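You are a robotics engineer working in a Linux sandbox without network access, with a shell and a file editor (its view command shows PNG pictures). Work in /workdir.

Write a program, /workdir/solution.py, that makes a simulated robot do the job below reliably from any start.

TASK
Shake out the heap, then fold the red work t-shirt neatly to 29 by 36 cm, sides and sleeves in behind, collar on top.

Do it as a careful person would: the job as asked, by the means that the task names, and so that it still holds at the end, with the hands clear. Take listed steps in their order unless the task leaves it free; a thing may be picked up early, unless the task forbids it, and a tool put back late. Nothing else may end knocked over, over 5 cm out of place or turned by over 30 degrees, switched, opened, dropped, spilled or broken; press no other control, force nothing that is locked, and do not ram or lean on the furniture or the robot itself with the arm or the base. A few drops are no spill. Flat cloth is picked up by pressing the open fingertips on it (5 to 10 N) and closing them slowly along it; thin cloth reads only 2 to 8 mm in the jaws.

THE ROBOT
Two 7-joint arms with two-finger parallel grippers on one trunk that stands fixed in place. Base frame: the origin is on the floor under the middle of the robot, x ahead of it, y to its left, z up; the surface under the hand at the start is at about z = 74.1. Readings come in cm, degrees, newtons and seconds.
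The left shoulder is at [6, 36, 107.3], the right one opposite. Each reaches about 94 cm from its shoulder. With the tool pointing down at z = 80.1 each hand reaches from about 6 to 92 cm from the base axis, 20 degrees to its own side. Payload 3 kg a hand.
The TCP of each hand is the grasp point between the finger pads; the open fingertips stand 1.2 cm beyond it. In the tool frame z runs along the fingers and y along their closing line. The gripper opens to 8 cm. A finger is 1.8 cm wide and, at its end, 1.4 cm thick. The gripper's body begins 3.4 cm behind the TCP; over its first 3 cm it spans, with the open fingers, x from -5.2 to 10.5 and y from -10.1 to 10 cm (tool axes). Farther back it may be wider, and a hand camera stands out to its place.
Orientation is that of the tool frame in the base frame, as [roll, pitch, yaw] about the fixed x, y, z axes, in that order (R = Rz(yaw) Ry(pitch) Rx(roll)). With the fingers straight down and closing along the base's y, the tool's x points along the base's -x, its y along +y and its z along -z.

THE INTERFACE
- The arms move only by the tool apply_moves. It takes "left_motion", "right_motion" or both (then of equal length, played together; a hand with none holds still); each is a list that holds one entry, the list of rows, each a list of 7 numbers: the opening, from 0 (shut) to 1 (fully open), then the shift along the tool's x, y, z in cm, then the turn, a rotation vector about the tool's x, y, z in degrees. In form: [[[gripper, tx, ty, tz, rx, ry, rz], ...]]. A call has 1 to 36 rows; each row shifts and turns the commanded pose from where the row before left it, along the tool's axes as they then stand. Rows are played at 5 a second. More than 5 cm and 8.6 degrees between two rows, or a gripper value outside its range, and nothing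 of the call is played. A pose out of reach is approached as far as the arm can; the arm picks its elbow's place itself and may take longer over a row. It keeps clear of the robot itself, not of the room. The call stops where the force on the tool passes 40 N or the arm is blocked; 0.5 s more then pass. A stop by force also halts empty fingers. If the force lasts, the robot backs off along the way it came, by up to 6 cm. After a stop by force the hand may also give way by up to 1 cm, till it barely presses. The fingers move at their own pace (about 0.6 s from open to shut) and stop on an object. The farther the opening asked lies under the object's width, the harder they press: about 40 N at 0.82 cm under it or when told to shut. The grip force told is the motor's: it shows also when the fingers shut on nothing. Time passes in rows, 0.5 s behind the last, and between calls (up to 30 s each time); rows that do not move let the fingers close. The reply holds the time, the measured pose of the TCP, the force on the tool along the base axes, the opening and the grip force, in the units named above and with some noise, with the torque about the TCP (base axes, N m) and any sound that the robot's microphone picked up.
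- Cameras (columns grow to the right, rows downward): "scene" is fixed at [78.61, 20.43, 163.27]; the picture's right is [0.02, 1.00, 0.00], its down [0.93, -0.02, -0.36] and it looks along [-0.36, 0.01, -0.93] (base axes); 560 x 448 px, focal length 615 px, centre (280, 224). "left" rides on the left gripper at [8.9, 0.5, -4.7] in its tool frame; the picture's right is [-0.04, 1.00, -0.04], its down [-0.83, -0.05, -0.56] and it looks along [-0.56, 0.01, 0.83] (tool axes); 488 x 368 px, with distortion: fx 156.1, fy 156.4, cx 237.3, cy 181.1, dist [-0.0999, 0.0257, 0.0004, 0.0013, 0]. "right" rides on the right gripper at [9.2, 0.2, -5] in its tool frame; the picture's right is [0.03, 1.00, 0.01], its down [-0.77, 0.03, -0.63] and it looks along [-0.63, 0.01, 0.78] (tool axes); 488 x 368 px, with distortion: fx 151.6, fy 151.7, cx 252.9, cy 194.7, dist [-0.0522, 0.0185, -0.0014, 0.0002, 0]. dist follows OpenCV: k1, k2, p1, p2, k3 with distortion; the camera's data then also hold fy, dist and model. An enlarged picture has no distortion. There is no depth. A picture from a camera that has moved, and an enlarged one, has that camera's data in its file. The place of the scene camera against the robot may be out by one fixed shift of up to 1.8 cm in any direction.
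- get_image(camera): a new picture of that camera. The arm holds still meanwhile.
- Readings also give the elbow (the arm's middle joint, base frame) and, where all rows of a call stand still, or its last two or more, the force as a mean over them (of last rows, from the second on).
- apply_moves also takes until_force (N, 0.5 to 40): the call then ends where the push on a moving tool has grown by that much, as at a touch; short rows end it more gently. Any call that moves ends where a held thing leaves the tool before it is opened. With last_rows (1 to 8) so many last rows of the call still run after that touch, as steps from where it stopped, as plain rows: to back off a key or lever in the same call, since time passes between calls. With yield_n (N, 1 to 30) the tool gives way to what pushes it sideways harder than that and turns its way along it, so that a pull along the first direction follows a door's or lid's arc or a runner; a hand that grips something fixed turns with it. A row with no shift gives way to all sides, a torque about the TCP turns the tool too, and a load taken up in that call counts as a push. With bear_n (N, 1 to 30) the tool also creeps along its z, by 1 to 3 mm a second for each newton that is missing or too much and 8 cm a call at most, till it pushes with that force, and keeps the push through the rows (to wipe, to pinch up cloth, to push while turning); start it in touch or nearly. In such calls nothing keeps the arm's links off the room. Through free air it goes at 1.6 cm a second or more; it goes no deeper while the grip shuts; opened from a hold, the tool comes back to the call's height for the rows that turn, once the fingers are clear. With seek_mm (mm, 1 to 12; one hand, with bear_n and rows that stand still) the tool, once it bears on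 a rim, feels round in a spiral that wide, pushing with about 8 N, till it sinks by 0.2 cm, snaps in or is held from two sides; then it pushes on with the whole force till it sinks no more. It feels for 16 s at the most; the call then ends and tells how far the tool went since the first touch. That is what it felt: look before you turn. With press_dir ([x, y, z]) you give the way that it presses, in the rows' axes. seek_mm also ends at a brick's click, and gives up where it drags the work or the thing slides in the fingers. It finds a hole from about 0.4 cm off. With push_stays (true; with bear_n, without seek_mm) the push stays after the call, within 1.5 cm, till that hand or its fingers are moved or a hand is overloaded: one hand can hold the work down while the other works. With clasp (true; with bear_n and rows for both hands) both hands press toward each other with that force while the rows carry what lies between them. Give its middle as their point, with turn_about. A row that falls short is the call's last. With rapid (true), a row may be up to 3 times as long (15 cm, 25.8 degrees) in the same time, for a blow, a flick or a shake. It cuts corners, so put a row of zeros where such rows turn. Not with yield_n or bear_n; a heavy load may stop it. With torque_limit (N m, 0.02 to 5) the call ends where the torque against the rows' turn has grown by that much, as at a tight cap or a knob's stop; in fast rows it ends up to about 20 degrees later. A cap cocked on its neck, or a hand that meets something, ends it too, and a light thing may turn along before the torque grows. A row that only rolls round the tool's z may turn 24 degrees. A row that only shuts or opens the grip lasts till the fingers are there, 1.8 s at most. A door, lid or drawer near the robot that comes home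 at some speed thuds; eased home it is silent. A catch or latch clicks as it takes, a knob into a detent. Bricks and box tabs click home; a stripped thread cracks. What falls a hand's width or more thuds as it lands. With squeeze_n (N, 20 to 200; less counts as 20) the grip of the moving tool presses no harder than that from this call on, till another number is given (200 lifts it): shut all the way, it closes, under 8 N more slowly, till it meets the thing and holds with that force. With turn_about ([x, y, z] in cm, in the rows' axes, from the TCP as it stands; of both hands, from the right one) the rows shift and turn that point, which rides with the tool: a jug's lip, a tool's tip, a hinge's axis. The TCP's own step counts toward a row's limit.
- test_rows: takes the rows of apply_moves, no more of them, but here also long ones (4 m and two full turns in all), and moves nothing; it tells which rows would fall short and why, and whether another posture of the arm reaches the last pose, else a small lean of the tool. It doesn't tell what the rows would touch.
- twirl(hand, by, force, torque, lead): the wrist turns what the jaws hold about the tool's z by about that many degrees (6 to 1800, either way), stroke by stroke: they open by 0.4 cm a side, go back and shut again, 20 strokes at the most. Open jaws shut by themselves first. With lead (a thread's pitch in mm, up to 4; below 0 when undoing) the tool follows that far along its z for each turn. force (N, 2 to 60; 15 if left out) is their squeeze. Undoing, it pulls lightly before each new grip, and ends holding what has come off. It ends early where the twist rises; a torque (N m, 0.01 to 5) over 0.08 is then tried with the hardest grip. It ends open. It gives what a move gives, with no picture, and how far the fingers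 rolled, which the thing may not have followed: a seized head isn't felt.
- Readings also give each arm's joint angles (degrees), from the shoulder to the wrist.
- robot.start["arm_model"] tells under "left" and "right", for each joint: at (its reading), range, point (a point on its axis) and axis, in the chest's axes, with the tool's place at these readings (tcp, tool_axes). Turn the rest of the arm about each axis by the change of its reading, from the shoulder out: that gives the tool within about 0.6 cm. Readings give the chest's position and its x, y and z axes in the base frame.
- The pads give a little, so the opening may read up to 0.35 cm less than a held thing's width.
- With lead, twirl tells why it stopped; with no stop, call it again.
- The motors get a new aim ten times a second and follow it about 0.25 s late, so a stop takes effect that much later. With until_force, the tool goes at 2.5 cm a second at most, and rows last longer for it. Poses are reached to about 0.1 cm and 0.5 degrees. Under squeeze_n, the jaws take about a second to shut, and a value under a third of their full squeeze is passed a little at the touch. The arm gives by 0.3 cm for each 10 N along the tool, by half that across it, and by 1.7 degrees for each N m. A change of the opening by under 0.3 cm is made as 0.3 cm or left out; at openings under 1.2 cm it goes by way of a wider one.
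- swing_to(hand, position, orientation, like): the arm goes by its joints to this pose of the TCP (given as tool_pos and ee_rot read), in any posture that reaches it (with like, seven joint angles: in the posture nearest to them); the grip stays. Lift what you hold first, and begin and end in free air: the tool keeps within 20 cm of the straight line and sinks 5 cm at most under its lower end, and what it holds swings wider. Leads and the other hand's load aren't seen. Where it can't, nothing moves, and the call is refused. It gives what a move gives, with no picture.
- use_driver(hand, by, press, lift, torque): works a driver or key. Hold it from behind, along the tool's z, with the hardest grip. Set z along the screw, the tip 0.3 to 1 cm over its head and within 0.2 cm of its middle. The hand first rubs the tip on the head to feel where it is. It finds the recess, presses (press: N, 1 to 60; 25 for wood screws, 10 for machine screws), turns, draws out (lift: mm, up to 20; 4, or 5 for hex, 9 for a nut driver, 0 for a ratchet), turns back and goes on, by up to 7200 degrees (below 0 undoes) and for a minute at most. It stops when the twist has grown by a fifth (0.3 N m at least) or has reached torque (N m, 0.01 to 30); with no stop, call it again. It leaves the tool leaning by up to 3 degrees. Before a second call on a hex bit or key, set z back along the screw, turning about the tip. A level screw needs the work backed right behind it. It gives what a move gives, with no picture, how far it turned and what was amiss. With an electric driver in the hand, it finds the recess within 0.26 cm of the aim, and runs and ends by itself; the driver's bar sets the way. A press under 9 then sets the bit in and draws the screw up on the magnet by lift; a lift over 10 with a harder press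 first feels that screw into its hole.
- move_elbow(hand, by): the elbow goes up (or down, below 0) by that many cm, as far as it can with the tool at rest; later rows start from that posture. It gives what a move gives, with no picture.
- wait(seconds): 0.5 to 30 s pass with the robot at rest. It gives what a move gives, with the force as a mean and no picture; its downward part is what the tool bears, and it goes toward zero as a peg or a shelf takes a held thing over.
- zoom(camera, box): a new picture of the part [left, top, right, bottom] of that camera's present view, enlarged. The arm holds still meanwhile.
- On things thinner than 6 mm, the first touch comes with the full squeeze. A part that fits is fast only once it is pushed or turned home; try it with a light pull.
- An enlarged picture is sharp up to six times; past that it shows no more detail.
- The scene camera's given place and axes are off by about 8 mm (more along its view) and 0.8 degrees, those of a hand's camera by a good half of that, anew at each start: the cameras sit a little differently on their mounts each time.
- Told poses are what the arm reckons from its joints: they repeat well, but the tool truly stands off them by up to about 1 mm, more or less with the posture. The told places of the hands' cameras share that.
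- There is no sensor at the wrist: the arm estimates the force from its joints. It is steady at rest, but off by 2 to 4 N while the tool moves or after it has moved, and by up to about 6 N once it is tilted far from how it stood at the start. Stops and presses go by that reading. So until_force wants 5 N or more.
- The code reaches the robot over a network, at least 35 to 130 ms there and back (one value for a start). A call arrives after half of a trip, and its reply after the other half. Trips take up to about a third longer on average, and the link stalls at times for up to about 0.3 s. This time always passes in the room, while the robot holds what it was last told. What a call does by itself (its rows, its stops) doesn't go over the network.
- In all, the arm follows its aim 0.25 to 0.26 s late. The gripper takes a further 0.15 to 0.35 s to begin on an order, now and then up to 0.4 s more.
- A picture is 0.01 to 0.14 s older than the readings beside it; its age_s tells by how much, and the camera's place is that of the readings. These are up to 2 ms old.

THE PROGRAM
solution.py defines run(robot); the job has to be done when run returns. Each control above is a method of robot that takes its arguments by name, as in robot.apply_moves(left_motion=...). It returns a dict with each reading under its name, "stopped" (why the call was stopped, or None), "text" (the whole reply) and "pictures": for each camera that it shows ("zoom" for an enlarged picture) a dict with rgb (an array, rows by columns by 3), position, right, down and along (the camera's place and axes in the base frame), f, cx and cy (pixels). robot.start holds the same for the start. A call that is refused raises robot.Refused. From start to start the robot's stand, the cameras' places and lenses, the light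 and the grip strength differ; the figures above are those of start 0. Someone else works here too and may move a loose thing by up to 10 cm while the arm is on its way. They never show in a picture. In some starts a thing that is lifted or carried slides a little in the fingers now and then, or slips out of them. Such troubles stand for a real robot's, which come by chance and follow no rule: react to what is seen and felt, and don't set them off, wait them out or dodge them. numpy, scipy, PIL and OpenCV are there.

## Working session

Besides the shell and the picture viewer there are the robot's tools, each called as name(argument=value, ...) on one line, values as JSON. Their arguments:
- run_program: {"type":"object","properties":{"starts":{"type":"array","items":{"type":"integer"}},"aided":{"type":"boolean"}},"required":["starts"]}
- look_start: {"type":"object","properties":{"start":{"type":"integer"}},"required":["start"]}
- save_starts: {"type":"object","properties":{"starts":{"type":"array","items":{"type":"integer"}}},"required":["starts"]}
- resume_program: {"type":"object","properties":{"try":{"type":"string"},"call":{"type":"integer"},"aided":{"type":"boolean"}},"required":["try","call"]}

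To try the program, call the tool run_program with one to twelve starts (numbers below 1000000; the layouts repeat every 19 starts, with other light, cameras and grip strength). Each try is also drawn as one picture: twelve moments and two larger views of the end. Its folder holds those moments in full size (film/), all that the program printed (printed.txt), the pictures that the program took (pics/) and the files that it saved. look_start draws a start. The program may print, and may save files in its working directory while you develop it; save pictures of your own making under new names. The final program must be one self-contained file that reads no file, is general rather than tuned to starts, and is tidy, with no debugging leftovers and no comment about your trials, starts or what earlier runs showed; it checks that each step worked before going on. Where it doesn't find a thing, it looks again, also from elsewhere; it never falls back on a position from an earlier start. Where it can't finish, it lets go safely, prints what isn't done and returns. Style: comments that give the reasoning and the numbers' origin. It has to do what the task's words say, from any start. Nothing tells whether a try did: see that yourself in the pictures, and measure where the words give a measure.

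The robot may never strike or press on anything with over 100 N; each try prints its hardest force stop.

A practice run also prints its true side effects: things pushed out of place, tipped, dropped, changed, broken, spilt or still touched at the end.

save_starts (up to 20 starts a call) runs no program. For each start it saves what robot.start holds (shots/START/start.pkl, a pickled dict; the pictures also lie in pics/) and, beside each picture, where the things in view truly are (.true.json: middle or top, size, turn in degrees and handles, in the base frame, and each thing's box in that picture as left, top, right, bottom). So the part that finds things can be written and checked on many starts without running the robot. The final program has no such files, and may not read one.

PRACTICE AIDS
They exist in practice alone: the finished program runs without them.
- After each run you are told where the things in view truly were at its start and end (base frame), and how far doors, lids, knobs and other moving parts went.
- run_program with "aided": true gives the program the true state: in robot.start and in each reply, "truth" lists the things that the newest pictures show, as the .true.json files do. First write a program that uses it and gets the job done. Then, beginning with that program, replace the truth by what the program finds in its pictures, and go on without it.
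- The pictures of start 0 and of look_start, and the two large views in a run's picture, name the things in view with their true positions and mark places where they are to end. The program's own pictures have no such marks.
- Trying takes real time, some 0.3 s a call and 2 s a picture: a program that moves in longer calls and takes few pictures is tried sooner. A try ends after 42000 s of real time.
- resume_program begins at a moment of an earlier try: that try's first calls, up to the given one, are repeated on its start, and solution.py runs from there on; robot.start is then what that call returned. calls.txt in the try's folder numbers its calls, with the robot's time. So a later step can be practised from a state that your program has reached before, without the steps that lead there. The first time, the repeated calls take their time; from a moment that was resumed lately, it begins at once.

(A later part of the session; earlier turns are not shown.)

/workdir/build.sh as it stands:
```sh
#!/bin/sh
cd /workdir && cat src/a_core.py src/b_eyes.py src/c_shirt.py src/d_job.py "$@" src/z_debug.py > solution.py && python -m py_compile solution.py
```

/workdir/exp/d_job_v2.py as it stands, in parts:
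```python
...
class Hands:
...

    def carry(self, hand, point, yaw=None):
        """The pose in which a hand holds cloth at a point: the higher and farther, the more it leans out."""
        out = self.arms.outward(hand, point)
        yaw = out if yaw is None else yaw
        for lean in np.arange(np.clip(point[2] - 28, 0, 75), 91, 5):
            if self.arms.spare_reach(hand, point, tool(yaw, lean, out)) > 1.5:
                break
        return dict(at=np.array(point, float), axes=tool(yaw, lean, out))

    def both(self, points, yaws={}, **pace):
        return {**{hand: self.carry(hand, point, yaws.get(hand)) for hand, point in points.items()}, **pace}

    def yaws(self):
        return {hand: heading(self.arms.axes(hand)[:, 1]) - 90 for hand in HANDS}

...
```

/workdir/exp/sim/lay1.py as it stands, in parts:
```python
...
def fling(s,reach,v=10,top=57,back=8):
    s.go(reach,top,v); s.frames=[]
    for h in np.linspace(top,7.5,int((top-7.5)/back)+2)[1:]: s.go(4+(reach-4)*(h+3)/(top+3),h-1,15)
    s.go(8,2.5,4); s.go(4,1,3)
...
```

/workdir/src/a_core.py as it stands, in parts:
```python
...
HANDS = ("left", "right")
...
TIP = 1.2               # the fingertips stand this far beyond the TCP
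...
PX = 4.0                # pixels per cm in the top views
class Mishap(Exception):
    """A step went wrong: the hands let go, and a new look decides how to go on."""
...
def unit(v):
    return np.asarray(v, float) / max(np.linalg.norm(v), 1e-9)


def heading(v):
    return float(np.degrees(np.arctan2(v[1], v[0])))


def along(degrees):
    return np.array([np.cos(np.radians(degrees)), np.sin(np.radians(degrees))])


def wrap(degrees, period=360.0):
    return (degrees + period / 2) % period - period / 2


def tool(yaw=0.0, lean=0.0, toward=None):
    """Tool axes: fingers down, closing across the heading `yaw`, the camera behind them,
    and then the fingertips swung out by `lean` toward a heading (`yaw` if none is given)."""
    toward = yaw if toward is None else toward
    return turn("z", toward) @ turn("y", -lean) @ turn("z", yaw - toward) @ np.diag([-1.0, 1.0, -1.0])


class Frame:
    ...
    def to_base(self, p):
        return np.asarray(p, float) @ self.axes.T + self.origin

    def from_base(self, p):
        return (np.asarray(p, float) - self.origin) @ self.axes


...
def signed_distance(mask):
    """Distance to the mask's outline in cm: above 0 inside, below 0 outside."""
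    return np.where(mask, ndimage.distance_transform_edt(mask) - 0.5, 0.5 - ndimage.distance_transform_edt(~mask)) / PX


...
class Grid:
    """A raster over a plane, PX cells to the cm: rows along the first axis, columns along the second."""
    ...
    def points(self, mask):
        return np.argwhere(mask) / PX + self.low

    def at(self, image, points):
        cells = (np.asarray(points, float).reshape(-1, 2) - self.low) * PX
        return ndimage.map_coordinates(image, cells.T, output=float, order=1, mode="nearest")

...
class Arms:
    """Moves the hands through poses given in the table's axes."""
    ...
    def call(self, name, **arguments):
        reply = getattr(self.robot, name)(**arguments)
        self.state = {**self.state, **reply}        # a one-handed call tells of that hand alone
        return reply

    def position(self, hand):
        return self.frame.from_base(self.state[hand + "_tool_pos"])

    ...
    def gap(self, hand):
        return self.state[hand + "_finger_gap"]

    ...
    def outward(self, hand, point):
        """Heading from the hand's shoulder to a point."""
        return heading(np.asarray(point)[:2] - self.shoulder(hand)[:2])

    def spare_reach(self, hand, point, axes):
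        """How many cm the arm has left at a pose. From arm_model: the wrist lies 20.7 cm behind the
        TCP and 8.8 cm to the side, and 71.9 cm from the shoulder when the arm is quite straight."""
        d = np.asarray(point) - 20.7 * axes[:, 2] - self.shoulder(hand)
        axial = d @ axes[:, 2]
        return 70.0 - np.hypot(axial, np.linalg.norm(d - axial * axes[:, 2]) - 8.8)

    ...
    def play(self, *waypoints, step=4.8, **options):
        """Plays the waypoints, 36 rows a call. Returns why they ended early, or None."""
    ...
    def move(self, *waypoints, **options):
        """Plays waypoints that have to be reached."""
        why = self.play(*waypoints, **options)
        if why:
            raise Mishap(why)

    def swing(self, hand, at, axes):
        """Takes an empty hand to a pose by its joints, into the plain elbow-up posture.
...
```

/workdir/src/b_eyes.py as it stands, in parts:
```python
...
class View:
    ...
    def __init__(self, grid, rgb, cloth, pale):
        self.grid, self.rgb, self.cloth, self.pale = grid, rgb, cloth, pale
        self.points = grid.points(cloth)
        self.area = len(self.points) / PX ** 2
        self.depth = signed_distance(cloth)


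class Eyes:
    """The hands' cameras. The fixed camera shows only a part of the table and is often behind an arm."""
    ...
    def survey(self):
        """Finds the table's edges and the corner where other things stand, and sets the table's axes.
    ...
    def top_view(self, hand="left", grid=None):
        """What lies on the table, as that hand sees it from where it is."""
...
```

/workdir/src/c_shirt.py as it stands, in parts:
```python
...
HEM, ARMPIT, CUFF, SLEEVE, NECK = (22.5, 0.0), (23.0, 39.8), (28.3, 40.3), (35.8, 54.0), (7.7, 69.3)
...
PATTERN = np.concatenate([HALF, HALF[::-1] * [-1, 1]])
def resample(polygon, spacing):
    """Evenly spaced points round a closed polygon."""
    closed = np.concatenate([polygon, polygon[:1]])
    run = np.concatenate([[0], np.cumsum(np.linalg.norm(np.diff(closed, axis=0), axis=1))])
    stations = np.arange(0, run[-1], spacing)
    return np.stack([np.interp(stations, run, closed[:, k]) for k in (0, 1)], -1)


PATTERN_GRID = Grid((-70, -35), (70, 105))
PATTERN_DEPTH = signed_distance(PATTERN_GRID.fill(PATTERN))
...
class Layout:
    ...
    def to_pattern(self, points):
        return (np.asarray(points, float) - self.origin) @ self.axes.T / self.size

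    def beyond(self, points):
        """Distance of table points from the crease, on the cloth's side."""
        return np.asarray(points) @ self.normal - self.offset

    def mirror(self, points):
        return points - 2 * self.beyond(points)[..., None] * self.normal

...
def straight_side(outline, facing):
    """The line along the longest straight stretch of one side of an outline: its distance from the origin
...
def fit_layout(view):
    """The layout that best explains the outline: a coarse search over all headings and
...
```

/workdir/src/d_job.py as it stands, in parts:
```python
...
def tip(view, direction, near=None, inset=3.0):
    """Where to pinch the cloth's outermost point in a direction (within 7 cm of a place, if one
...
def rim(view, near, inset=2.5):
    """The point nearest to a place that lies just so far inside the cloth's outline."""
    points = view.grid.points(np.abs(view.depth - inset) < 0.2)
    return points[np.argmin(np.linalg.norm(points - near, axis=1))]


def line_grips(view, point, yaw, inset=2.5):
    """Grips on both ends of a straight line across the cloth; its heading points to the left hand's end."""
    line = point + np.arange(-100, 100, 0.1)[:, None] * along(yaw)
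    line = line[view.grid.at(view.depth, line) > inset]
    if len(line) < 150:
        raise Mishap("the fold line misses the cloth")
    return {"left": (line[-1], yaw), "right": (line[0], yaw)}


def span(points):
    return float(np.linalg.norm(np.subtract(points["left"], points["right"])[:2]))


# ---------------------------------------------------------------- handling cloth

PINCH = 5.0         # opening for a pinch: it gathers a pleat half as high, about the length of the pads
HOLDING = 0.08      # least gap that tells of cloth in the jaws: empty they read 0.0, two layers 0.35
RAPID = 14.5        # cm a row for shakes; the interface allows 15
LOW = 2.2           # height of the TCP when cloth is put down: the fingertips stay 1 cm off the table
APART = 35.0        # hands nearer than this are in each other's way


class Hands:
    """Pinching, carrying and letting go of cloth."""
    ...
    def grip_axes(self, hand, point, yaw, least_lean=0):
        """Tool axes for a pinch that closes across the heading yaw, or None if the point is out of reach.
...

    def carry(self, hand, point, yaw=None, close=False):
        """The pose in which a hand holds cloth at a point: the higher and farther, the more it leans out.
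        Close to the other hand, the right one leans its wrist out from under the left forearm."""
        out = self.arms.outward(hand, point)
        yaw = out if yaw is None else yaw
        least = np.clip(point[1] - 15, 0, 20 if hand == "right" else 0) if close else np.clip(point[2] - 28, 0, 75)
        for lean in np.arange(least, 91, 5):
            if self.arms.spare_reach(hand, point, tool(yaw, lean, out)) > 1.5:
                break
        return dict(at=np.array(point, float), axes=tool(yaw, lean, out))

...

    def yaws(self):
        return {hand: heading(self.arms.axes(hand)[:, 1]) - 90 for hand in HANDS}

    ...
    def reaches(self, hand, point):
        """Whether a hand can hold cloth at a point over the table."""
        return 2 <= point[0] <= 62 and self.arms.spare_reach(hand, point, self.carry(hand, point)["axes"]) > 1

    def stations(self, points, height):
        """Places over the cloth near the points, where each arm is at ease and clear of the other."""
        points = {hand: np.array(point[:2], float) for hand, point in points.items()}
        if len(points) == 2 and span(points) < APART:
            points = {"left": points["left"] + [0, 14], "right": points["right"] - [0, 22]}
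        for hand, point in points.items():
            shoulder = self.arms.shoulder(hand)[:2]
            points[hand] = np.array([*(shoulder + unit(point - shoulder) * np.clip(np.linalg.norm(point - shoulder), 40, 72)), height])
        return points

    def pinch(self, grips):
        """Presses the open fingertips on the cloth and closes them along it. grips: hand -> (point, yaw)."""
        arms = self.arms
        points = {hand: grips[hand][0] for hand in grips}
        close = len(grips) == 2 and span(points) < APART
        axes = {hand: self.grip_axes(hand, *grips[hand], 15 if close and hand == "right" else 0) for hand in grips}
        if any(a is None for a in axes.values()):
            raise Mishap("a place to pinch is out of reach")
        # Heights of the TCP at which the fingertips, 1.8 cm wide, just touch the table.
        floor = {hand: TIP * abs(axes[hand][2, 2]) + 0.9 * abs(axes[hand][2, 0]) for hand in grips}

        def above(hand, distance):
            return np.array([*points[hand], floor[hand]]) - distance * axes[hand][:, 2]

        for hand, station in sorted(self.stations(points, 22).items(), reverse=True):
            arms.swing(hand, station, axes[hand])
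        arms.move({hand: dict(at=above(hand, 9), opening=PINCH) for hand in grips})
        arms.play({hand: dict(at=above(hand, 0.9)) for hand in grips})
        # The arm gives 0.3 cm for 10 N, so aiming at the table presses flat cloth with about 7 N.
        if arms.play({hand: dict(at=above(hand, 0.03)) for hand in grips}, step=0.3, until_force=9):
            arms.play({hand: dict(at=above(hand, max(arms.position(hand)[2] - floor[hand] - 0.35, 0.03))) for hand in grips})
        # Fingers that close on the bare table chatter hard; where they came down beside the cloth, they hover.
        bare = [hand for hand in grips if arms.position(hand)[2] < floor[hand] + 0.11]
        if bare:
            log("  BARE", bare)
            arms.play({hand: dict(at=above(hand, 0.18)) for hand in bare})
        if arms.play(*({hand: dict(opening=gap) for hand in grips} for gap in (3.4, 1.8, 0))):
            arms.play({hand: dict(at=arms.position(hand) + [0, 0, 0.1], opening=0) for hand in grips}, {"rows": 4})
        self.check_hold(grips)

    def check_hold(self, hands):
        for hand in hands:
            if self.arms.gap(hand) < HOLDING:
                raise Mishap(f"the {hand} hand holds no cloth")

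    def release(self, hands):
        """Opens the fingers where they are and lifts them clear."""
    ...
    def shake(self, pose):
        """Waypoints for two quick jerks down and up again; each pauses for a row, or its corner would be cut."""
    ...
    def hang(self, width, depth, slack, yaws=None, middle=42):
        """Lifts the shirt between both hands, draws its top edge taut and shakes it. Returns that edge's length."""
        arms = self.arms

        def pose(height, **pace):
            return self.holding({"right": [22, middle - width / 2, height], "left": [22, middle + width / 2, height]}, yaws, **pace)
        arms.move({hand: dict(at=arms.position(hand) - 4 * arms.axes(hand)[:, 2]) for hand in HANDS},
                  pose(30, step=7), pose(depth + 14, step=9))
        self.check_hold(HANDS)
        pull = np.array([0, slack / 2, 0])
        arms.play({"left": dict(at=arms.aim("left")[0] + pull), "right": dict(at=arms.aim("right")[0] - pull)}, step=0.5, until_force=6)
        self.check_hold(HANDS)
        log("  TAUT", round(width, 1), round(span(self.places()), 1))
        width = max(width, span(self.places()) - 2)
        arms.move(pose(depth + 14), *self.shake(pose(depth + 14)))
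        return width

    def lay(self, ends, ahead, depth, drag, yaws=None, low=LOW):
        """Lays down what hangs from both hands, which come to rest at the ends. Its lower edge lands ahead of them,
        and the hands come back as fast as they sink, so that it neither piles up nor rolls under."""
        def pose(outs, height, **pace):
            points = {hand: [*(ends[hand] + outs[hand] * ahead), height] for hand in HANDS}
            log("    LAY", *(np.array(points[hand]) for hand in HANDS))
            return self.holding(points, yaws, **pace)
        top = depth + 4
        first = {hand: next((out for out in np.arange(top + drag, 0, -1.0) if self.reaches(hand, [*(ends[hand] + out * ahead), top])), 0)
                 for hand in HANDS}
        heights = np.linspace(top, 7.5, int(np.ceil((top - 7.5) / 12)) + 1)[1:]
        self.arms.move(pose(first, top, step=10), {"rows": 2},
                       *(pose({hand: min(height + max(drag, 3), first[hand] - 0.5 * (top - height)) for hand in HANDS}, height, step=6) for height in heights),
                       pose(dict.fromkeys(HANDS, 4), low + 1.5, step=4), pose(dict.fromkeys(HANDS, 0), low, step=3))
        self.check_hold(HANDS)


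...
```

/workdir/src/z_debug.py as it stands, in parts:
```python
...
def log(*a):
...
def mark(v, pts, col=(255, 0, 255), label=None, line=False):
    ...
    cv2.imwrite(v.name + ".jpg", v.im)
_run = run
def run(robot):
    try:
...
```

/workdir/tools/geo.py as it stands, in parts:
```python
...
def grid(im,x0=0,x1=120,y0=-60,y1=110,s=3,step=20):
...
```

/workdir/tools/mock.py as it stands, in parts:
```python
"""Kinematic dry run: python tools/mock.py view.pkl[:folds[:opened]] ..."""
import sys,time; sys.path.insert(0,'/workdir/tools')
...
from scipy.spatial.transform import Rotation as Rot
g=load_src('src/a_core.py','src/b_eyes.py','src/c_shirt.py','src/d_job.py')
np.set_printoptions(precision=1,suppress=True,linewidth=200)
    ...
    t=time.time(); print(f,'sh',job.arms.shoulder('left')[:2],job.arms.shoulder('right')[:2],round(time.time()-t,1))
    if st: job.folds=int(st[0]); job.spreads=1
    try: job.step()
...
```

View /workdir/view/a.png

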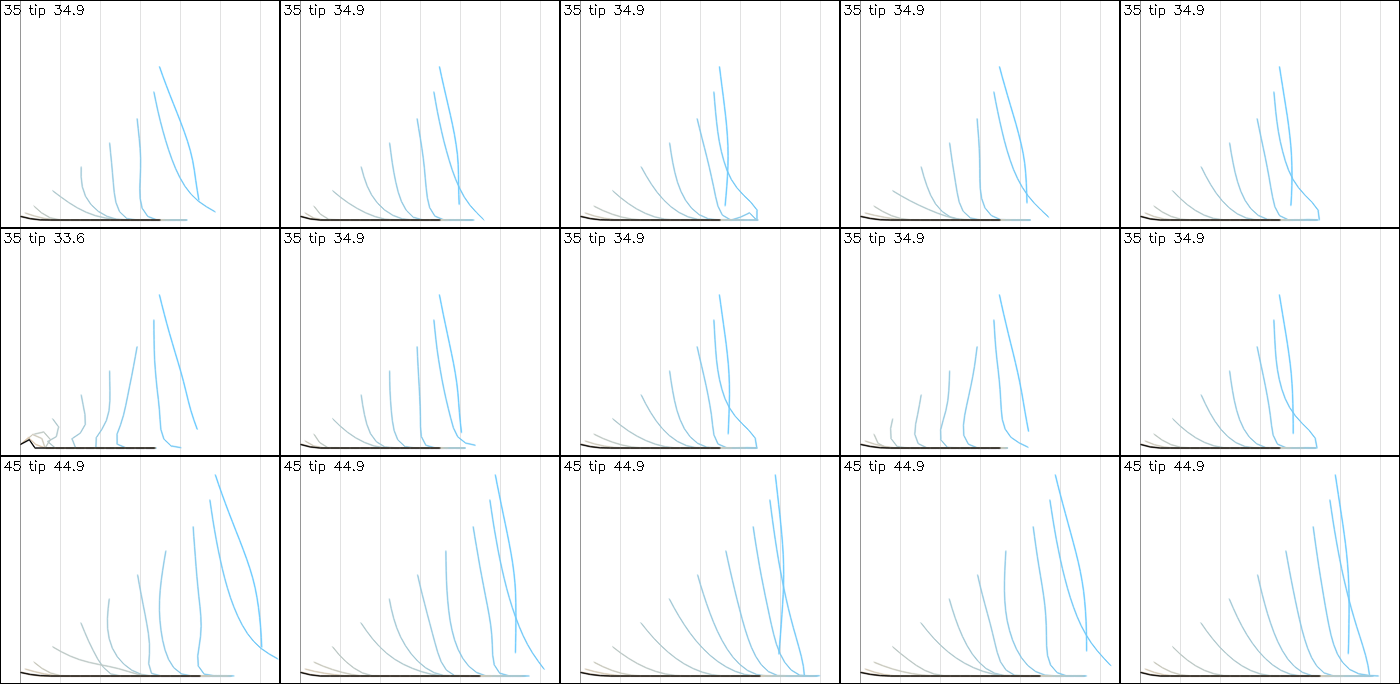

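```bash
cd /workdir && cp src/d_job.py exp/d_job_v4.py && python - <<'EOF'
s=open('src/d_job.py').read()
# ---- hands
s=s.replace('''    line = line[view.grid.at(view.depth, line) > inset]
''','''    line = line[(view.grid.at(view.depth, line) > inset) & (line.min(1) > 2)]
''')
s=s.replace('''def span(points):
    return float(np.linalg.norm(np.subtract(points["left"], points["right"])[:2]))
''','''def span(points):
    return float(np.linalg.norm(np.subtract(points["left"], points["right"])[:2]))


def crowded(points):
    """Whether the hands are so nearly one behind the other that the arms are in each other's way."""
    return len(points) == 2 and points["left"][1] - points["right"][1] < 28
''')
s=s.replace('''APART = 35.0        # hands nearer than this are in each other's way
''','')
a=s.index('    def carry('); b=s.index('    def yaws(')
s=s[:a]+'''    def carry(self, hand, point, yaw=None):
        """The pose in which a hand holds cloth at a point: the higher and farther, the more it leans out."""
        out = self.arms.outward(hand, point)
        yaw = out if yaw is None else yaw
        for lean in np.arange(np.clip(point[2] - 28, 0, 75), 91, 5):
            if self.arms.spare_reach(hand, point, tool(yaw, lean, out)) > 1.5:
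                break
        return dict(at=np.array(point, float), axes=tool(yaw, lean, out))

    def holding(self, points, yaws=None, **pace):
        """A waypoint that holds cloth at a point for each hand named."""
        return {**{hand: self.carry(hand, points[hand], yaws and yaws[hand]) for hand in points}, **pace}

'''+s[b:]
s=s.replace("        if len(points) == 2 and span(points) < APART:\n","        if crowded(points):\n")
s=s.replace('''        close = len(grips) == 2 and span(points) < APART
        axes = {hand: self.grip_axes(hand, *grips[hand], 15 if close and hand == "right" else 0) for hand in grips}
''','''        # Close behind the left hand, the right one leans its wrist out from under the left forearm.
        leans = {"left": 0, "right": 20 if crowded(points) and span(points) < 32 else 0}
        axes = {hand: self.grip_axes(hand, *grips[hand], leans[hand]) for hand in grips}
''')
a=s.index('    def lay(')
s=s[:a]+'''    def fling(self, ends, ahead, depth, yaws=None):
        """Lays down what hangs from both hands, which come to rest at the ends. They swing it ahead, drop for
        two rows (a third of its period) so that its lower edge lands at the far end of the swing, and draw it back."""
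        top = 1.16 * depth
        far = {hand: next((out for out in np.arange(depth + 3, 0, -1.0) if self.reaches(hand, [*(ends[hand] + out * ahead), top])), 0)
               for hand in HANDS}

        def pose(out, height, step=RAPID):
            # A hand that can't reach as far as the other waits out there till that one has come back.
            outs = {hand: min(out, far[hand] - 0.27 * (top - height)) for hand in HANDS}
            log("    LAY", *(np.array([*(ends[hand] + outs[hand] * ahead), height]) for hand in HANDS))
            return self.holding({hand: [*(ends[hand] + outs[hand] * ahead), height] for hand in HANDS}, yaws, step=step)
        out = max(far.values())
        back = np.linspace((out - 3.5, top - 13), (4, 5), round(depth / 9) + 1)
        self.arms.move(pose(out, top, 9), pose(out - 1.5, top - 5.5), *(pose(*point) for point in back), pose(0, LOW, 3))
        self.check_hold(HANDS)
        self.release(HANDS)


# ---------------------------------------------------------------- the job

WIDTH, LENGTH = 29.0, 36.0


def shoulder_point(across):
    """A point of the pattern just inside the shoulder's edge."""
    return np.array([across, np.interp(abs(across), *zip(NECK, SLEEVE)) - 2.8])


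class Flat:
    """The shirt spread out with its collar to the left, measured from its hem and its two sides."""

    def __init__(self, view):
        outline = resample(view.grid.outline(view.cloth), 1.0)
        self.hem, self.heading = straight_side(outline, 90)
        self.length = np.max(outline @ along(self.heading)) - self.hem
        body = outline[np.abs(outline @ along(self.heading) - self.hem - 19) < 15]       # below the armpits
        (near, inward), (far, back) = straight_side(body, 0), straight_side(body, 180)
        self.width = np.ptp(body @ along(self.heading - 90))
        self.skews = wrap(inward + 90 - self.heading), wrap(back - 90 - self.heading)
        self.near = np.percentile(body[:, 0], 10)
        log("  FLAT", np.array([self.hem, self.heading, self.length, self.width, *self.skews, self.near]))
        self.square = max(np.abs(self.skews)) < 7 and 40 < self.width < 50 and abs(self.length - 68) < 4


class Packet:
    """The shirt folded in half with that crease at the back, measured from the crease and the print's middle."""

    def __init__(self, view):
        outline = resample(view.grid.outline(view.cloth), 0.5)
        offset, self.heading = straight_side(outline, 180)
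        self.axes = np.stack([along(self.heading - 90), along(self.heading)])      # to the left, to the collar
        middle = np.median((view.grid.points(view.pale) if view.face_up else view.points) @ self.axes[0])
        self.origin = np.array([middle, offset]) @ self.axes
        x, y = ((outline - self.origin) @ self.axes.T).T
        self.length = y[np.abs(x) < 12].max()
        self.sides = {side: np.median((side * x)[(side * x > 0) & (np.abs(y - 16) < 11)]) for side in (1, -1)}
        self.box = sorted(cv2.minAreaRect(outline.astype(np.float32))[1])
        self.fill = view.area / np.prod(self.box)
        log("  PACKET", self.origin, np.array([self.heading, self.length, *self.sides.values()]), "box", np.array(self.box), "fill", round(self.fill, 2))


class Job:
    def __init__(self, robot):
        self.arms = Arms(robot)
        self.eyes = Eyes(self.arms)
        self.hands = Hands(self.arms)
        self.stage = "loose"
        self.spreads = 0        # how often in a row it has been spread out

    def park(self):
        frame = self.arms.frame
        if np.linalg.norm(frame.to_base(self.arms.position("right")) - [40, -52, 112]) > 2:
            self.arms.swing("right", frame.from_base([40, -52, 112]), frame.axes.T @ tool(80, 62))

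    def look(self):
        self.park()
        self.arms.swing("left", [31, 48, 64], tool(180, 22, 0))
        return self.eyes.top_view()

    def prepare(self):
        arms = self.arms
        self.park()
        arms.swing("left", [60, 27, 66], tool(180, 22, 0))
        if not self.eyes.survey():
            raise Mishap("no shirt")
        spot = [16, 80]
        arms.swing("left", [*spot, 22], tool(0))
        arms.move({"left": dict(at=[*spot, 3.5])})
        arms.play({"left": dict(at=[*spot, -1.5])}, step=0.14, until_force=6)
        arms.frame.origin[2] += arms.position("left")[2] - TIP
        arms.move({"left": dict(at=[*spot, 22])})
        log("TABLE", np.round(arms.frame.origin, 2).tolist(), heading(arms.frame.axes[:, 0]), self.eyes.deep, self.eyes.clutter)

    def rope(self, grip):
        """Shakes the shirt from one pinch and lays it along the table, its tail to the right. Returns its length."""
        arms, hands = self.arms, self.hands
        log("ACT rope")
        hands.pinch({"left": grip})
        top = np.array([24.0, 34.0, 92.0])
        pose = hands.holding({"left": top}, step=10)
        start = arms.position("left")
        arms.move({"left": dict(at=start + [0, 0, 4])}, hands.holding({"left": [*(0.4 * start + 0.6 * top)[:2], 45]}, step=10),
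                  pose, *hands.shake(pose))
        hands.check_hold(["left"])
        hanging = self.eyes.hanging("right", "left")
        length = np.clip(top[2] - hanging[:, 2].min(), 35, 80) if len(hanging) else 75
        log("  HANG", top, "L", round(length, 1))
        first = 45 - length / 2
        arms.move(hands.holding({"left": [16, first, length + 7]}), hands.holding({"left": [15, 100 - first, 3]}), step=8)
        hands.check_hold(["left"])
        return length

    def shake_out(self, grip):
        """Ropes the shirt, takes both ends of the rope and lays the shirt out between them."""
        arms, hands = self.arms, self.hands
        self.stage, self.spreads = "loose", 0
        if self.rope(grip) < 58:
            hands.release(["left"])
            view = self.look()
            mark(view, [tip(view, along(-90))[0]])
            self.rope(tip(view, along(-90)))
        log("ACT stretch")
        arms.swing("right", [14, 16, 42], tool(45))
        view = self.eyes.top_view("right", Grid((-12, -12), (60, 80)))
        mark(view, [tip(view, along(-90))[0]])
        hands.pinch({"right": tip(view, along(-90))})
        width = span(hands.places()) - 1
        width = hands.hang(width, 48, max(82 - width, 2))
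        left = min(12 + width, self.eyes.clutter[1] - 6)
        hands.fling({"right": np.array([7.0, left - width]), "left": np.array([7.0, left])}, along(0), 48)

    def exposed(self, view, layout, point):
        """Whether a point of the pattern lies on seen cloth, with no other part of the shirt over or under it."""
        flat = layout.spread(point)
        twin = layout.to_pattern(layout.mirror(flat))
        alone = PATTERN_GRID.at(PATTERN_DEPTH, twin)[0] < -3 or np.linalg.norm(twin - point) < 12
        return alone and view.grid.at(view.depth, layout.place(point))[0] > -2

    def corner_grip(self, view, layout, corner):
        """Pinch point and heading at the seen corner nearest to one of the pattern."""
        place = layout.place(corner)
        distances = np.linalg.norm(view.points - place, axis=1)
        return tip(view, unit(place - view.points[distances < distances.min() + 14].mean(0)), place)

    def can_spread(self, grips):
        """Whether two grips are about as far apart as hem and shoulder, and each is in its hand's reach."""
        line = grips["left"][0] - grips["right"][0]
        log("   SIDE", grips["left"][0], grips["right"][0], round(np.linalg.norm(line), 1), round(heading(line)))
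        return (44 < np.linalg.norm(line) < 70 and 20 < heading(line) < 130
                and all(self.hands.grip_axes(hand, *grips[hand]) is not None for hand in grips))

    def fitted_side(self, view, layout):
        """Grips on the hem's corner (right hand) and the shoulder (left hand) of one side, or None."""
        for side in (1, -1):
            hem, shoulder = np.array([side * (HEM[0] - 2), 2]), shoulder_point(side * 20.5)
            if (self.exposed(view, layout, hem) and self.exposed(view, layout, shoulder)
                    and layout.beyond(layout.place(shoulder)) > 15):
                right, left = self.corner_grip(view, layout, [side * HEM[0], 0]), rim(view, layout.place(shoulder))
                grips = {"right": right, "left": (left, heading(left - right[0]))}
                if self.can_spread(grips):
                    return grips
        return None

    def far_side(self, view, flat):
        """The same grips on the far side of the spread shirt, or None."""
        right = tip(view, along(-45))[0]
        lane = view.points[np.abs(view.points[:, 0] - flat.near - 41) < 1]
        if len(lane) == 0:
            return None
        left = rim(view, lane[np.argmax(lane[:, 1])] - [0, 3])
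        grips = {"right": (right, heading(left - right)), "left": (left, heading(left - right))}
        return grips if self.can_spread(grips) else None

    def loose_grip(self, view, layout):
        """Where to pick the shirt up for a shake: best by a sleeve, from which a corner of the hem hangs lowest."""
        options = [(rim(view, layout.place(point)), 0) for point in (shoulder_point(28), shoulder_point(-28))
                   if layout and self.exposed(view, layout, point) and layout.beyond(layout.place(point)) > 20]
        if view.area > 1000:
            options.append(tip(view, along(-90)))
        tips = [tip(view, along(angle)) for angle in range(0, 360, 10)]
        options += sorted(tips, key=lambda grip: np.sum(np.linalg.norm(view.points - grip[0], axis=1) < 9))
        for grip in options:
            if self.hands.grip_axes("left", *grip) is not None:
                return grip
        raise Mishap("no part of the shirt is in reach")

    def spread(self, grips):
        arms, hands = self.arms, self.hands
        log("ACT spread")
        self.spreads += 1
        hands.pinch(grips)
        width = span(hands.places()) - 2
        width = hands.hang(width, 56, max(62 - width, 2))
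        near = {hand: min(4.5, arms.shoulder(hand)[0] + 35) for hand in HANDS}
        hands.fling({"right": np.array([near["right"], 9]), "left": np.array([near["left"], 9 + width])}, along(0), 56)
        self.stage = "spread"

    def fold_in_half(self, view, flat):
        hands = self.hands
        log("ACT half_fold")
        grips = line_grips(view, (flat.hem + flat.length - LENGTH - 0.3) * along(flat.heading), flat.heading - 90, 2.2)
        mark(view, [g[0] for g in grips.values()])
        hands.pinch(grips)
        yaws = {hand: yaw + 90 - grips[hand][1] for hand, yaw in hands.yaws().items()}
        width = hands.hang(span(hands.places()) - 2, LENGTH, 6, yaws, 30)
        hands.fling({"right": np.array([39.0, 30 - width / 2]), "left": np.array([39.0, 30 + width / 2])}, along(180), LENGTH, yaws)
        self.stage = "halved"

    def tuck(self, view, packet, side):
        arms, hands = self.arms, self.hands
        log("ACT tuck", side)
        across = WIDTH / 2 - 1.1 if side == 1 else WIDTH - 0.9 - packet.sides[1]
        grips = {hand: (packet.origin + [side * across, distance] @ packet.axes, packet.heading - 180)
                 for hand, distance in (("left", 3.0), ("right", packet.length - 8.5))}
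        mark(view, [g[0] for g in grips.values()])
        hands.pinch(grips)

        def pose(inward, height, **pace):
            return {**{hand: dict(at=[*(grips[hand][0] + [-side * inward, pull] @ packet.axes), height + TIP])
                       for hand, pull in (("left", -0.5), ("right", 0.5))}, **pace}
        arms.move(pose(1.5, 4), pose(19, 23), pose(23, 24, step=2), {"rows": 3},
                  *(pose(*point, step=3) for point in ((17, 17), (9.5, 11), (3.5, 5.5), (0, 1.8))))
        hands.check_hold(HANDS)
        hands.release(HANDS)
        self.stage = "one side in" if side == 1 else "folded"

    def step(self):
        """Looks at the shirt and does what comes next. Returns True when the job is done."""
        view = self.look()
        if self.stage in ("halved", "one side in", "folded"):
            packet = Packet(view)
            if view.face_up and abs(packet.length - LENGTH) < 4:
                if self.stage == "folded":
                    return True
                return self.tuck(view, packet, 1 if self.stage == "halved" else -1)
        grips = None
        if self.stage == "spread" and view.area > 2300:
            flat = Flat(view)
            if view.face_up and flat.square:
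                return self.fold_in_half(view, flat)
            grips = self.far_side(view, flat)
        layout = fit_layout(view)
        mark(view, layout.place(resample(PATTERN, 0.5)), (255, 255, 0), line=True)
        log("  FIT", layout.parameters, "size", round(layout.size, 3), "misfit", round(layout.misfit, 2))
        if layout.misfit > 1.0 or view.area < 1500:
            layout = None
        grips = grips or layout and self.fitted_side(view, layout)
        if grips and self.spreads < 6:
            mark(view, [g[0] for g in grips.values()])
            return self.spread(grips)
        grip = self.loose_grip(view, layout)
        mark(view, [grip[0]])
        return self.shake_out(grip)

    def let_go(self):
        """Lowers whatever the hands hold onto the free part of the table, and opens them."""
        arms, hands = self.arms, self.hands
        holding = [hand for hand in HANDS if HOLDING < arms.gap(hand) < 2 and arms.position(hand)[2] > 12]
        if holding:
            places = {"left": [22, 62, 8], "right": [18, 22, 8]}
            arms.play(hands.holding({hand: [*places[hand][:2], max(arms.position(hand)[2], 45)] for hand in holding}),
                      hands.holding({hand: places[hand] for hand in holding}), step=7)
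        busy = [hand for hand in HANDS if arms.gap(hand) < 3 or arms.position(hand)[2] < 12]
        if busy:
            hands.release(busy)


def run(robot):
    job = Job(robot)
    job.prepare()
    mishaps = 0
    for _ in range(STEPS):
        try:
            if job.step():
                return portrait(job)
            mishaps = 0
        except (Mishap, robot.Refused) as trouble:
            log("MISHAP", trouble)
            job.let_go()
            mishaps += 1
            if mishaps > 2:
                job.stage = "loose"
        if _time.time() - _T0 > LIMIT + {"loose": 0, "spread": 900}.get(job.stage, 2500): break
    job.let_go(); job.look()
STEPS, LIMIT = 20, 3000
'''
open('src/d_job.py','w').write(s)
e=open('src/b_eyes.py').read()
e=e.replace('''        self.depth = signed_distance(cloth)
''','''        self.depth = signed_distance(cloth)
        self.face_up = pale.sum() / PX ** 2 > 30       # the print on the chest covers about 60 cm2
''')
open('src/b_eyes.py','w').write(e)
z=open('src/z_debug.py').read()
z=z.replace('_run = run\n','''def portrait(job):
    a = job.arms
    a.swing("left", [14, 52, 30], tool(-70, 10))
    cv2.imwrite("portrait.jpg", a.call("zoom", camera="left", box=[90, 20, 400, 250])["pictures"]["zoom"]["rgb"][..., ::-1])
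_run = run
''')
open('src/z_debug.py','w').write(z)
m=open('tools/mock.py').read()
m=m.replace("job.folds=int(st[0]); job.spreads=1","job.stage=['spread','halved','one side in','folded'][int(st[0])]")
open('tools/mock.py','w').write(m)
EOF
python tools/mock.py $(for f in 1/v04_c47 2/v05_c53 2/v06_c69 2/v07_c84 3/v07_c78 3/v08_c93 6/v05_c60 6/v08_c83 8/v04_c47 9/v04_c46 10/v05_c54 10/v22_c102 12/v04_c46 12/v05_c61 12/v06_c76 14/v08_c90 15/v07_c81 16/v04_c46; do echo runs/011_start$f.pkl:0; done) 2>&1 | grep -v -E "LAY|BARE|TAUT|HANG"
```

```text
runs/011_start1/v04_c47.pkl sh [-27.8  53.3] [-22.8 -18.5] 0.0
  FLAT [ 9.9 75.4 65.3 43.1 12.1 -3.   0.8]
   SIDE [41.  61.5] [31.9  4.3] 57.9 81
  FIT [15.7  5.6 80.6  0.9  0.2 -1.9] size 0.942 misfit 0.68
ACT spread
runs/011_start2/v05_c53.pkl sh [-32.2  49.9] [-20.9 -21.2] 0.0
  FLAT [12.3 80.8 62.1 42.5 10.1 -8.2  1.5]
   SIDE [41.5 61. ] [30.3 10.5] 51.7 78
  FIT [14.2 10.4 77.9  0.9  2.3  1.1] size 0.891 misfit 0.52
ACT spread
runs/011_start2/v06_c69.pkl sh [-32.2  49.9] [-20.9 -21.2] 0.0
  FLAT [ 3.4 91.9 66.  44.6  0.8  3.7  1.8]
   SIDE [42.  60.8] [44.1  7.1] 53.7 92
  FIT [24.2  4.1 93.   1.   4.3  5. ] size 0.951 misfit 0.4
ACT spread
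runs/011_start2/v07_c84.pkl sh [-32.2  49.9] [-20.9 -21.2] 0.0
  FLAT [ 4.9 92.2 66.6 44.7  0.7  0.6  0. ]
ACT half_fold
runs/011_start3/v07_c78.pkl sh [-31.5  53.8] [-20.8 -17.4] 0.0
  FLAT [ 9.5 92.9 65.4 48.4 -3.8  1.8 -1.5]
   SIDE [38.8 69. ] [44.2 15.2] 54.1 96
  FIT [25.3 10.8 93.8  0.9  2.   2.9] size 0.945 misfit 0.55
ACT spread
runs/011_start3/v08_c93.pkl sh [-31.5  53.8] [-20.8 -17.4] 0.0
  FLAT [ 7.2 96.4 69.  47.5 -2.9 -0.9 -0.2]
ACT half_fold
runs/011_start6/v05_c60.pkl sh [-27.8  54.7] [-22.1 -17. ] 0.0
  FLAT [ 6.6 92.  66.4 48.1 -4.5 -0.9  0.8]
   SIDE [41.  66.8] [44.7 10.7] 56.1 94
  FIT [25.9  7.4 92.1  1.   1.7 -0.4] size 0.96 misfit 0.36
ACT spread
runs/011_start6/v08_c83.pkl sh [-27.8  54.7] [-22.1 -17. ] 0.0
  FLAT [ 7.3 88.9 66.1 45.6  1.1  0.  -0.8]
ACT half_fold
runs/011_start8/v04_c47.pkl sh [-24.  53.] [-21.5 -18.9] 0.0
  FLAT [ 12.2  82.3  63.9  41.3   5.1 -11.6   0.5]
   SIDE [40.5 64.2] [28.2 13.2] 52.5 76
  FIT [-25.4  50.6 348.    1.    0.9  -0. ] size 0.996 misfit 1.06
ACT spread
runs/011_start9/v04_c46.pkl sh [-29.9  53.4] [-16.2 -17.3] 0.0
  FLAT [13.  78.7 63.1 41.7  9.6 -8.  -1. ]
   SIDE [39.2 63.8] [26.2 11.2] 54.1 76
  FIT [ 36.7  27.7 160.7   1.   -2.4  -3.1] size 1.006 misfit 1.07
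ACT spread
runs/011_start10/v05_c54.pkl sh [-17.3  51.5] [-33.5 -18.7] 0.0
  FLAT [ 9.5 85.1 65.1 42.1  2.6 -1.2  0. ]
   SIDE [40.5 62.5] [36.5  8.7] 54.0 86
  FIT [18.   7.8 85.7  0.9 -1.  -2.4] size 0.942 misfit 0.27
ACT spread
runs/011_start10/v22_c102.pkl sh [-17.3  51.5] [-33.5 -18.7] 0.0
  FLAT [ 6.5 87.7 66.1 44.7  0.8 -2.2 -1.8]
ACT half_fold
    l 11 [39.  50.3  2.2] lean 0 spare 21.2 near 19
runs/011_start12/v04_c46.pkl sh [-29.7  51.8] [-17.2 -19.1] 0.0
  FLAT [ 11.3  85.9  61.8  47.5   1.1 -14.8   1.5]
   SIDE [41.8 62.5] [33.6 14.1] 49.1 80
  FIT [16.1 10.5 78.6  0.9  0.7 -1.9] size 0.893 misfit 0.61
ACT spread
runs/011_start12/v05_c61.pkl sh [-29.7  51.8] [-17.2 -19.1] 0.0
  FLAT [ 0.3 95.2 64.  46.8 -3.8 -2.6  2.8]
   SIDE [43.  58.5] [44.4  2.9] 55.6 91
  FIT [26.7  1.7 94.1  0.9  4.5  4.1] size 0.94 misfit 0.69
ACT spread
runs/011_start12/v06_c76.pkl sh [-29.7  51.8] [-17.2 -19.1] 0.0
  FLAT [ 6.8 94.9 67.  47.9 -2.2  1.5  2.5]
ACT half_fold
runs/011_start14/v08_c90.pkl sh [-29.1  54.1] [-21.  -17.4] 0.0
  FLAT [10.7 86.3 62.1 44.1  4.4 -7.   1.8]
   SIDE [42.  62.8] [34.  14.7] 48.7 81
  FIT [-22.   48.2 347.9   1.    2.    0.4] size 1.004 misfit 0.86
ACT spread
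runs/011_start15/v07_c81.pkl sh [-19.  51.] [-29.  -20.3] 0.0
  FLAT [10.9 83.2 61.2 52.7 -2.9 -7.1  2.6]
   SIDE [42.8 63. ] [45.3  8.5] 54.5 93
  FIT [20.8  6.8 76.7  0.9  2.8  1.7] size 0.936 misfit 1.0
ACT spread
runs/011_start16/v04_c46.pkl sh [-16.5  52.6] [-28.4 -18.4] 0.0
  FLAT [ 10.   84.   64.1  39.9   5.2 -11.5   0.8]
   SIDE [41. 62.] [28.3  8.5] 55.0 77
  FIT [-29.6  30.1  11.1   1.    0.2  -1. ] size 0.997 misfit 0.9
ACT spread
```

```bash
cd /workdir && sed -i 's/(flat.hem + flat.length - LENGTH - 0.3) \* along/(flat.hem + flat.length * (1 - LENGTH \/ NECK[1])) * along/; s/width = max(width, span(self.places()) - 2)/width = max(width, span(self.places()) - 1.5)/' src/d_job.py && python tools/mock.py -v runs/011_start2/v08_c99.pkl:1 runs/011_start2/v09_c112.pkl:2 runs/011_start3/v11_c136.pkl:3 runs/011_start10/v22_c102.pkl:0 runs/011_start10/v05_c54.pkl:0 2>&1 | grep -v BARE; python tools/mock.py runs/011_start{0/v04_c37,0/v11_c123,2/v04_c37,3/v04_c37,6/v11_c126,8/v12_c134,9/v09_c109,10/v04_c38,15/v09_c110,16/v09_c109,14/v10_c116}.pkl | grep -v -E "LAY|BARE|TAUT|HANG"
```

```text
runs/011_start2/v08_c99.pkl sh [-32.2  49.9] [-20.9 -21.2] 0.0
  PACKET [43.3 27.5] [177.8  33.5  24.4  23.9] box [34.  51.5] fill 0.9
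ACT tuck 1
    l 6 [40.8 41.  10.2] lean 0 spare 5.2 near 72
    r 6 [15.7 42.   9.9] lean 20 spare 8.5 near 60
    l 2 [40.8 41.   2.1] lean 0 spare 4.4 near 74
    r 2 [18.5 41.9  2.3] lean 20 spare 6.2 near 74
    l 3 [40.8 41.   1.2] lean 0 spare 4.3 near 74
    r 3 [18.8 41.9  1.5] lean 20 spare 6.0 near 74
    l 1 [40.8 41.   1.4] lean 0 spare 4.3 near 74
    r 1 [18.7 41.9  1.6] lean 20 spare 6.0 near 75
    l 3 [40.8 41.   1.4] lean 0 spare 4.3 near 74
    r 3 [18.7 41.9  1.6] lean 20 spare 6.0 near 75
    l 26 [41.3 41.   3. ] lean 0 spare -1.6 near 74
    r 26 [18.3 41.9  3. ] lean 20 spare 6.5 near 55
    l 1 [41.3 41.   3. ] lean 0 spare 4.1 near 74
    r 1 [18.3 41.9  3. ] lean 20 spare 6.5 near 74
    l 6 [39.7 54.9 18. ] lean 0 spare 4.4 near 72
    r 6 [18.3 19.9 18. ] lean 20 spare 7.2 near 57
runs/011_start2/v09_c112.pkl sh [-32.2  49.9] [-20.9 -21.2] 0.0
  PACKET [45.  27.7] [174.5  34.5  15.6  23.1] box [36.2 40.5] fill 0.86
ACT tuck -1
    l 6 [39.2 15.7 10.2] lean 10 spare 2.8 near 73
    r 6 [14.8 18.1  9.9] lean 20 spare 29.1 near 43
    l 2 [40.6 15.6  2.2] lean 10 spare 0.5 near 80
    r 2 [17.5 17.8  2.3] lean 20 spare 26.0 near 54
    l 3 [40.8 15.6  1.4] lean 10 spare 0.2 near 81
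    r 3 [17.8 17.8  1.5] lean 20 spare 25.6 near 55
    l 1 [40.8 15.6  1.5] lean 10 spare 0.3 near 81
    r 1 [17.8 17.8  1.6] lean 20 spare 25.7 near 55
    l 3 [40.8 15.6  1.5] lean 10 spare 0.3 near 81
    r 3 [17.8 17.8  1.6] lean 20 spare 25.7 near 55
    l 26 [41.3 15.5  3. ] lean 10 spare 0.0 near 77
    r 26 [17.3 17.8  3. ] lean 20 spare 6.9 near 55
    l 1 [41.3 15.5  3. ] lean 10 spare 0.0 near 81
    r 1 [17.3 17.8  3. ] lean 20 spare 26.3 near 55
    l 6 [37.2 30.6 18. ] lean 10 spare 0.8 near 72
    r 6 [17.4 -4.2 18. ] lean 20 spare 27.4 near 42
runs/011_start3/v11_c136.pkl sh [-31.5  53.8] [-20.8 -17.4] 0.0
  PACKET [43.7 30. ] [181.   35.8  16.8  15.2] box [32.5 36.2] fill 0.91
runs/011_start10/v22_c102.pkl sh [-17.3  51.5] [-33.5 -18.7] 0.0
  FLAT [ 6.5 87.7 66.1 44.7  0.8 -2.2 -1.8]
ACT half_fold
    l 6 [40.6 36.7 10.2] lean 0 spare 18.9 near 58
    r 6 [ 2.  38.2 10.2] lean 0 spare 11.7 near 52
    l 2 [40.6 36.7  2.1] lean 0 spare 17.8 near 60
    r 2 [ 2.  38.2  2.1] lean 0 spare 10.7 near 67
    l 3 [40.6 36.7  1.2] lean 0 spare 17.7 near 60
    r 3 [ 2.  38.2  1.2] lean 0 spare 10.6 near 67
    l 1 [40.6 36.7  1.4] lean 0 spare 17.7 near 60
    r 1 [ 2.  38.2  1.4] lean 0 spare 10.6 near 67
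    l 3 [40.6 36.7  1.4] lean 0 spare 17.7 near 60
    r 3 [ 2.  38.2  1.4] lean 0 spare 10.6 near 67
    l 12 [22.  48.3 50. ] lean 22 spare 18.4 near 39
    r 12 [22.  11.7 50. ] lean 22 spare 11.2 near 63
    l 6 [22.  51.3 50. ] lean 22 spare 30.1 near 39
    r 6 [22.   8.7 50. ] lean 22 spare 12.9 near 62
  TAUT 36.6 42.6
    l 9 [22.  50.6 50. ] lean 22 spare 30.2 near 39
    r 9 [22.   9.4 50. ] lean 22 spare 13.6 near 62
    LAY [ 2.  50.6 41.8] [ 2.   9.4 41.8]
    LAY [ 3.5 50.6 36.3] [ 3.5  9.4 36.3]
    LAY [ 5.5 50.6 28.8] [ 5.5  9.4 28.8]
    LAY [12.9 50.6 22.8] [12.9  9.4 22.8]
    LAY [20.2 50.6 16.9] [20.2  9.4 16.9]
    LAY [27.6 50.6 10.9] [27.6  9.4 10.9]
    LAY [35.  50.6  5. ] [35.   9.4  5. ]
    LAY [39.  50.6  2.2] [39.   9.4  2.2]
    l 11 [39.  50.6  2.2] lean 0 spare 21.2 near 19
    r 11 [39.   9.5  2.2] lean 5 spare 1.8 near 45
    l 1 [39.  50.6  2.2] lean 0 spare 21.2 near 56
    r 1 [39.   9.5  2.2] lean 5 spare 1.8 near 78
    l 4 [39.  50.6 18. ] lean 0 spare 21.7 near 56
    r 4 [33.6  7.4 18. ] lean 5 spare 2.4 near 72
runs/011_start10/v05_c54.pkl sh [-17.3  51.5] [-33.5 -18.7] 0.0
  FLAT [ 9.5 85.1 65.1 42.1  2.6 -1.2  0. ]
   SIDE [40.5 62.5] [36.5  8.7] 54.0 86
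  FIT [18.   7.8 85.7  0.9 -1.  -2.4] size 0.942 misfit 0.27
ACT spread
    l 3 [40.5 62.5 10.2] lean 0 spare 19.7 near 59
    r 3 [36.5  8.7 10.2] lean 0 spare 3.6 near 73
    l 2 [40.5 62.5  2.1] lean 0 spare 18.7 near 59
    r 2 [36.5  8.7  2.1] lean 0 spare 2.7 near 75
    l 3 [40.5 62.5  1.2] lean 0 spare 18.5 near 59
    r 3 [36.5  8.7  1.2] lean 0 spare 2.6 near 75
    l 1 [40.5 62.5  1.4] lean 0 spare 18.6 near 59
    r 1 [36.5  8.7  1.4] lean 0 spare 2.6 near 75
    l 3 [40.5 62.5  1.4] lean 0 spare 18.6 near 59
    r 3 [36.5  8.7  1.4] lean 0 spare 2.6 near 75
    l 12 [22. 68. 70.] lean 42 spare 19.1 near 43
    r 12 [22. 16. 70.] lean 42 spare 3.2 near 65
    l 11 [22. 73. 70.] lean 42 spare 18.0 near 43
    r 11 [22. 11. 70.] lean 42 spare 5.9 near 63
  TAUT 52.0 62.0
    l 9 [22.  72.2 70. ] lean 42 spare 18.2 near 44
    r 9 [22.  11.8 70. ] lean 42 spare 7.2 near 63
    LAY [61.5 69.5 65. ] [47.5  9.  65. ]
    LAY [60.  69.5 59.5] [46.   9.  59.5]
    LAY [58.  69.5 52. ] [43.9  9.  52. ]
    LAY [49.8 69.5 44.1] [41.8  9.  44.1]
    LAY [41.5 69.5 36.3] [38.5  9.  36.3]
    LAY [33.2 69.5 28.5] [30.2  9.  28.5]
    LAY [25.  69.5 20.7] [22.   9.  20.7]
    LAY [16.8 69.5 12.8] [13.7  9.  12.8]
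    LAY [ 8.5 69.5  5. ] [5.5 9.  5. ]
    LAY [ 4.5 69.5  2.2] [1.5 9.  2.2]
    l 16 [ 4.5 69.5  2.2] lean 0 spare 1.5 near 28
    r 16 [1.5 9.  2.2] lean 0 spare 1.4 near 45
    l 1 [ 4.5 69.5  2.2] lean 0 spare 47.7 near 28
    r 1 [1.5 9.  2.2] lean 0 spare 32.6 near 45
    l 4 [13.5 76.9 18. ] lean 0 spare 38.4 near 28
    r 4 [ 1.5  9.  18. ] lean 0 spare 33.2 near 45
runs/011_start0/v04_c37.pkl sh [-28.9  51.5] [-22.6 -20.2] 0.0
  FIT [ 53.2  51.8 185.8   1.    6.9   3. ] size 0.994 misfit 0.46
ACT rope
ACT stretch
runs/011_start0/v11_c123.pkl sh [-28.9  51.5] [-22.6 -20.2] 0.0
  FIT [-12.   23.7  43.9   1.    5.3   0.3] size 0.965 misfit 0.4
   SIDE [43.  49.2] [6.3 8.6] 54.7 48
ACT spread
runs/011_start2/v04_c37.pkl sh [-32.2  49.9] [-20.9 -21.2] 0.0
  FIT [-14.6  28.9  39.7   0.9   3.   -2. ] size 0.937 misfit 0.69
   SIDE [40.5 49.8] [ 7.2 10.4] 51.5 50
ACT spread
runs/011_start3/v04_c37.pkl sh [-31.5  53.8] [-20.8 -17.4] 0.0
  FIT [-44.1  47.  362.    1.    7.8   3.9] size 0.979 misfit 1.76
ACT rope
ACT stretch
runs/011_start6/v11_c126.pkl sh [-27.8  54.7] [-22.1 -17. ] 0.0
  FIT [10.2 12.  99.4  1.   5.6  1.8] size 0.992 misfit 0.53
ACT rope
ACT stretch
runs/011_start8/v12_c134.pkl sh [-24.  53.] [-21.5 -18.9] 0.0
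  FIT [ 19.5  72.3 231.3   1.    6.1   1.8] size 0.964 misfit 1.47
ACT rope
ACT stretch
runs/011_start9/v09_c109.pkl sh [-29.9  53.4] [-16.2 -17.3] 0.0
  FIT [ 45.2  50.1 185.8   1.    0.3  -1.6] size 0.975 misfit 0.65
ACT rope
ACT stretch
runs/011_start10/v04_c38.pkl sh [-17.3  51.5] [-33.5 -18.7] 0.0
  FIT [-9.8 23.6 46.9  1.   3.1 -0.9] size 0.957 misfit 0.74
   SIDE [44.8 51.8] [ 6.1 12.4] 55.2 46
ACT spread
runs/011_start15/v09_c110.pkl sh [-19.  51.] [-29.  -20.3] 0.0
  FIT [ -8.6  69.5 318.4   0.9   8.2   1.7] size 0.938 misfit 0.49
   SIDE [46.  46.8] [ 7.  81.2] 52.0 -41
ACT rope
ACT stretch
runs/011_start16/v09_c109.pkl sh [-16.5  52.6] [-28.4 -18.4] 0.0
  FIT [-15.   72.3 321.5   1.    8.4   5.1] size 0.973 misfit 0.34
   SIDE [43.  51.8] [ 2.8 86.1] 52.9 -40
ACT rope
ACT stretch
runs/011_start14/v10_c116.pkl sh [-29.1  54.1] [-21.  -17.4] 0.0
  FIT [ 17.8  21.7 130.9   0.9   2.9  -1.3] size 0.926 misfit 1.71
ACT rope
ACT stretch
```

```bash
cd /workdir && python - <<'EOF'
s=open('src/d_job.py').read()
s=s.replace('''        hands.pinch(grips)

        def pose(inward, height, **pace):
            return {**{hand: dict(at=[*(grips[hand][0] + [-side * inward, pull] @ packet.axes), height + TIP])
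                       for hand, pull in (("left", -0.5), ("right", 0.5))}, **pace}
''','''        hands.pinch(grips)
        yaw = hands.yaws()["left"]

        def pose(inward, height, **pace):
            left, right = ([*(grips[hand][0] + [-side * inward, pull] @ packet.axes), height + TIP]
                           for hand, pull in zip(HANDS, (-0.5, 0.5)))
            return {"left": hands.carry("left", left, yaw), "right": dict(at=right), **pace}
''').replace("arms.shoulder(hand)[0] + 35)","arms.shoulder(hand)[0] + 36.5)")
open('src/d_job.py','w').write(s)
EOF
python tools/mock.py runs/011_start2/v08_c99.pkl:1 runs/011_start2/v09_c112.pkl:2 | grep -v BARE; ./build.sh
```

```text
runs/011_start2/v08_c99.pkl sh [-32.2  49.9] [-20.9 -21.2] 0.0
  PACKET [43.3 27.5] [177.8  33.5  24.4  23.9] box [34.  51.5] fill 0.9
ACT tuck 1
runs/011_start2/v09_c112.pkl sh [-32.2  49.9] [-20.9 -21.2] 0.0
  PACKET [45.  27.7] [174.5  34.5  15.6  23.1] box [36.2 40.5] fill 0.86
ACT tuck -1
```

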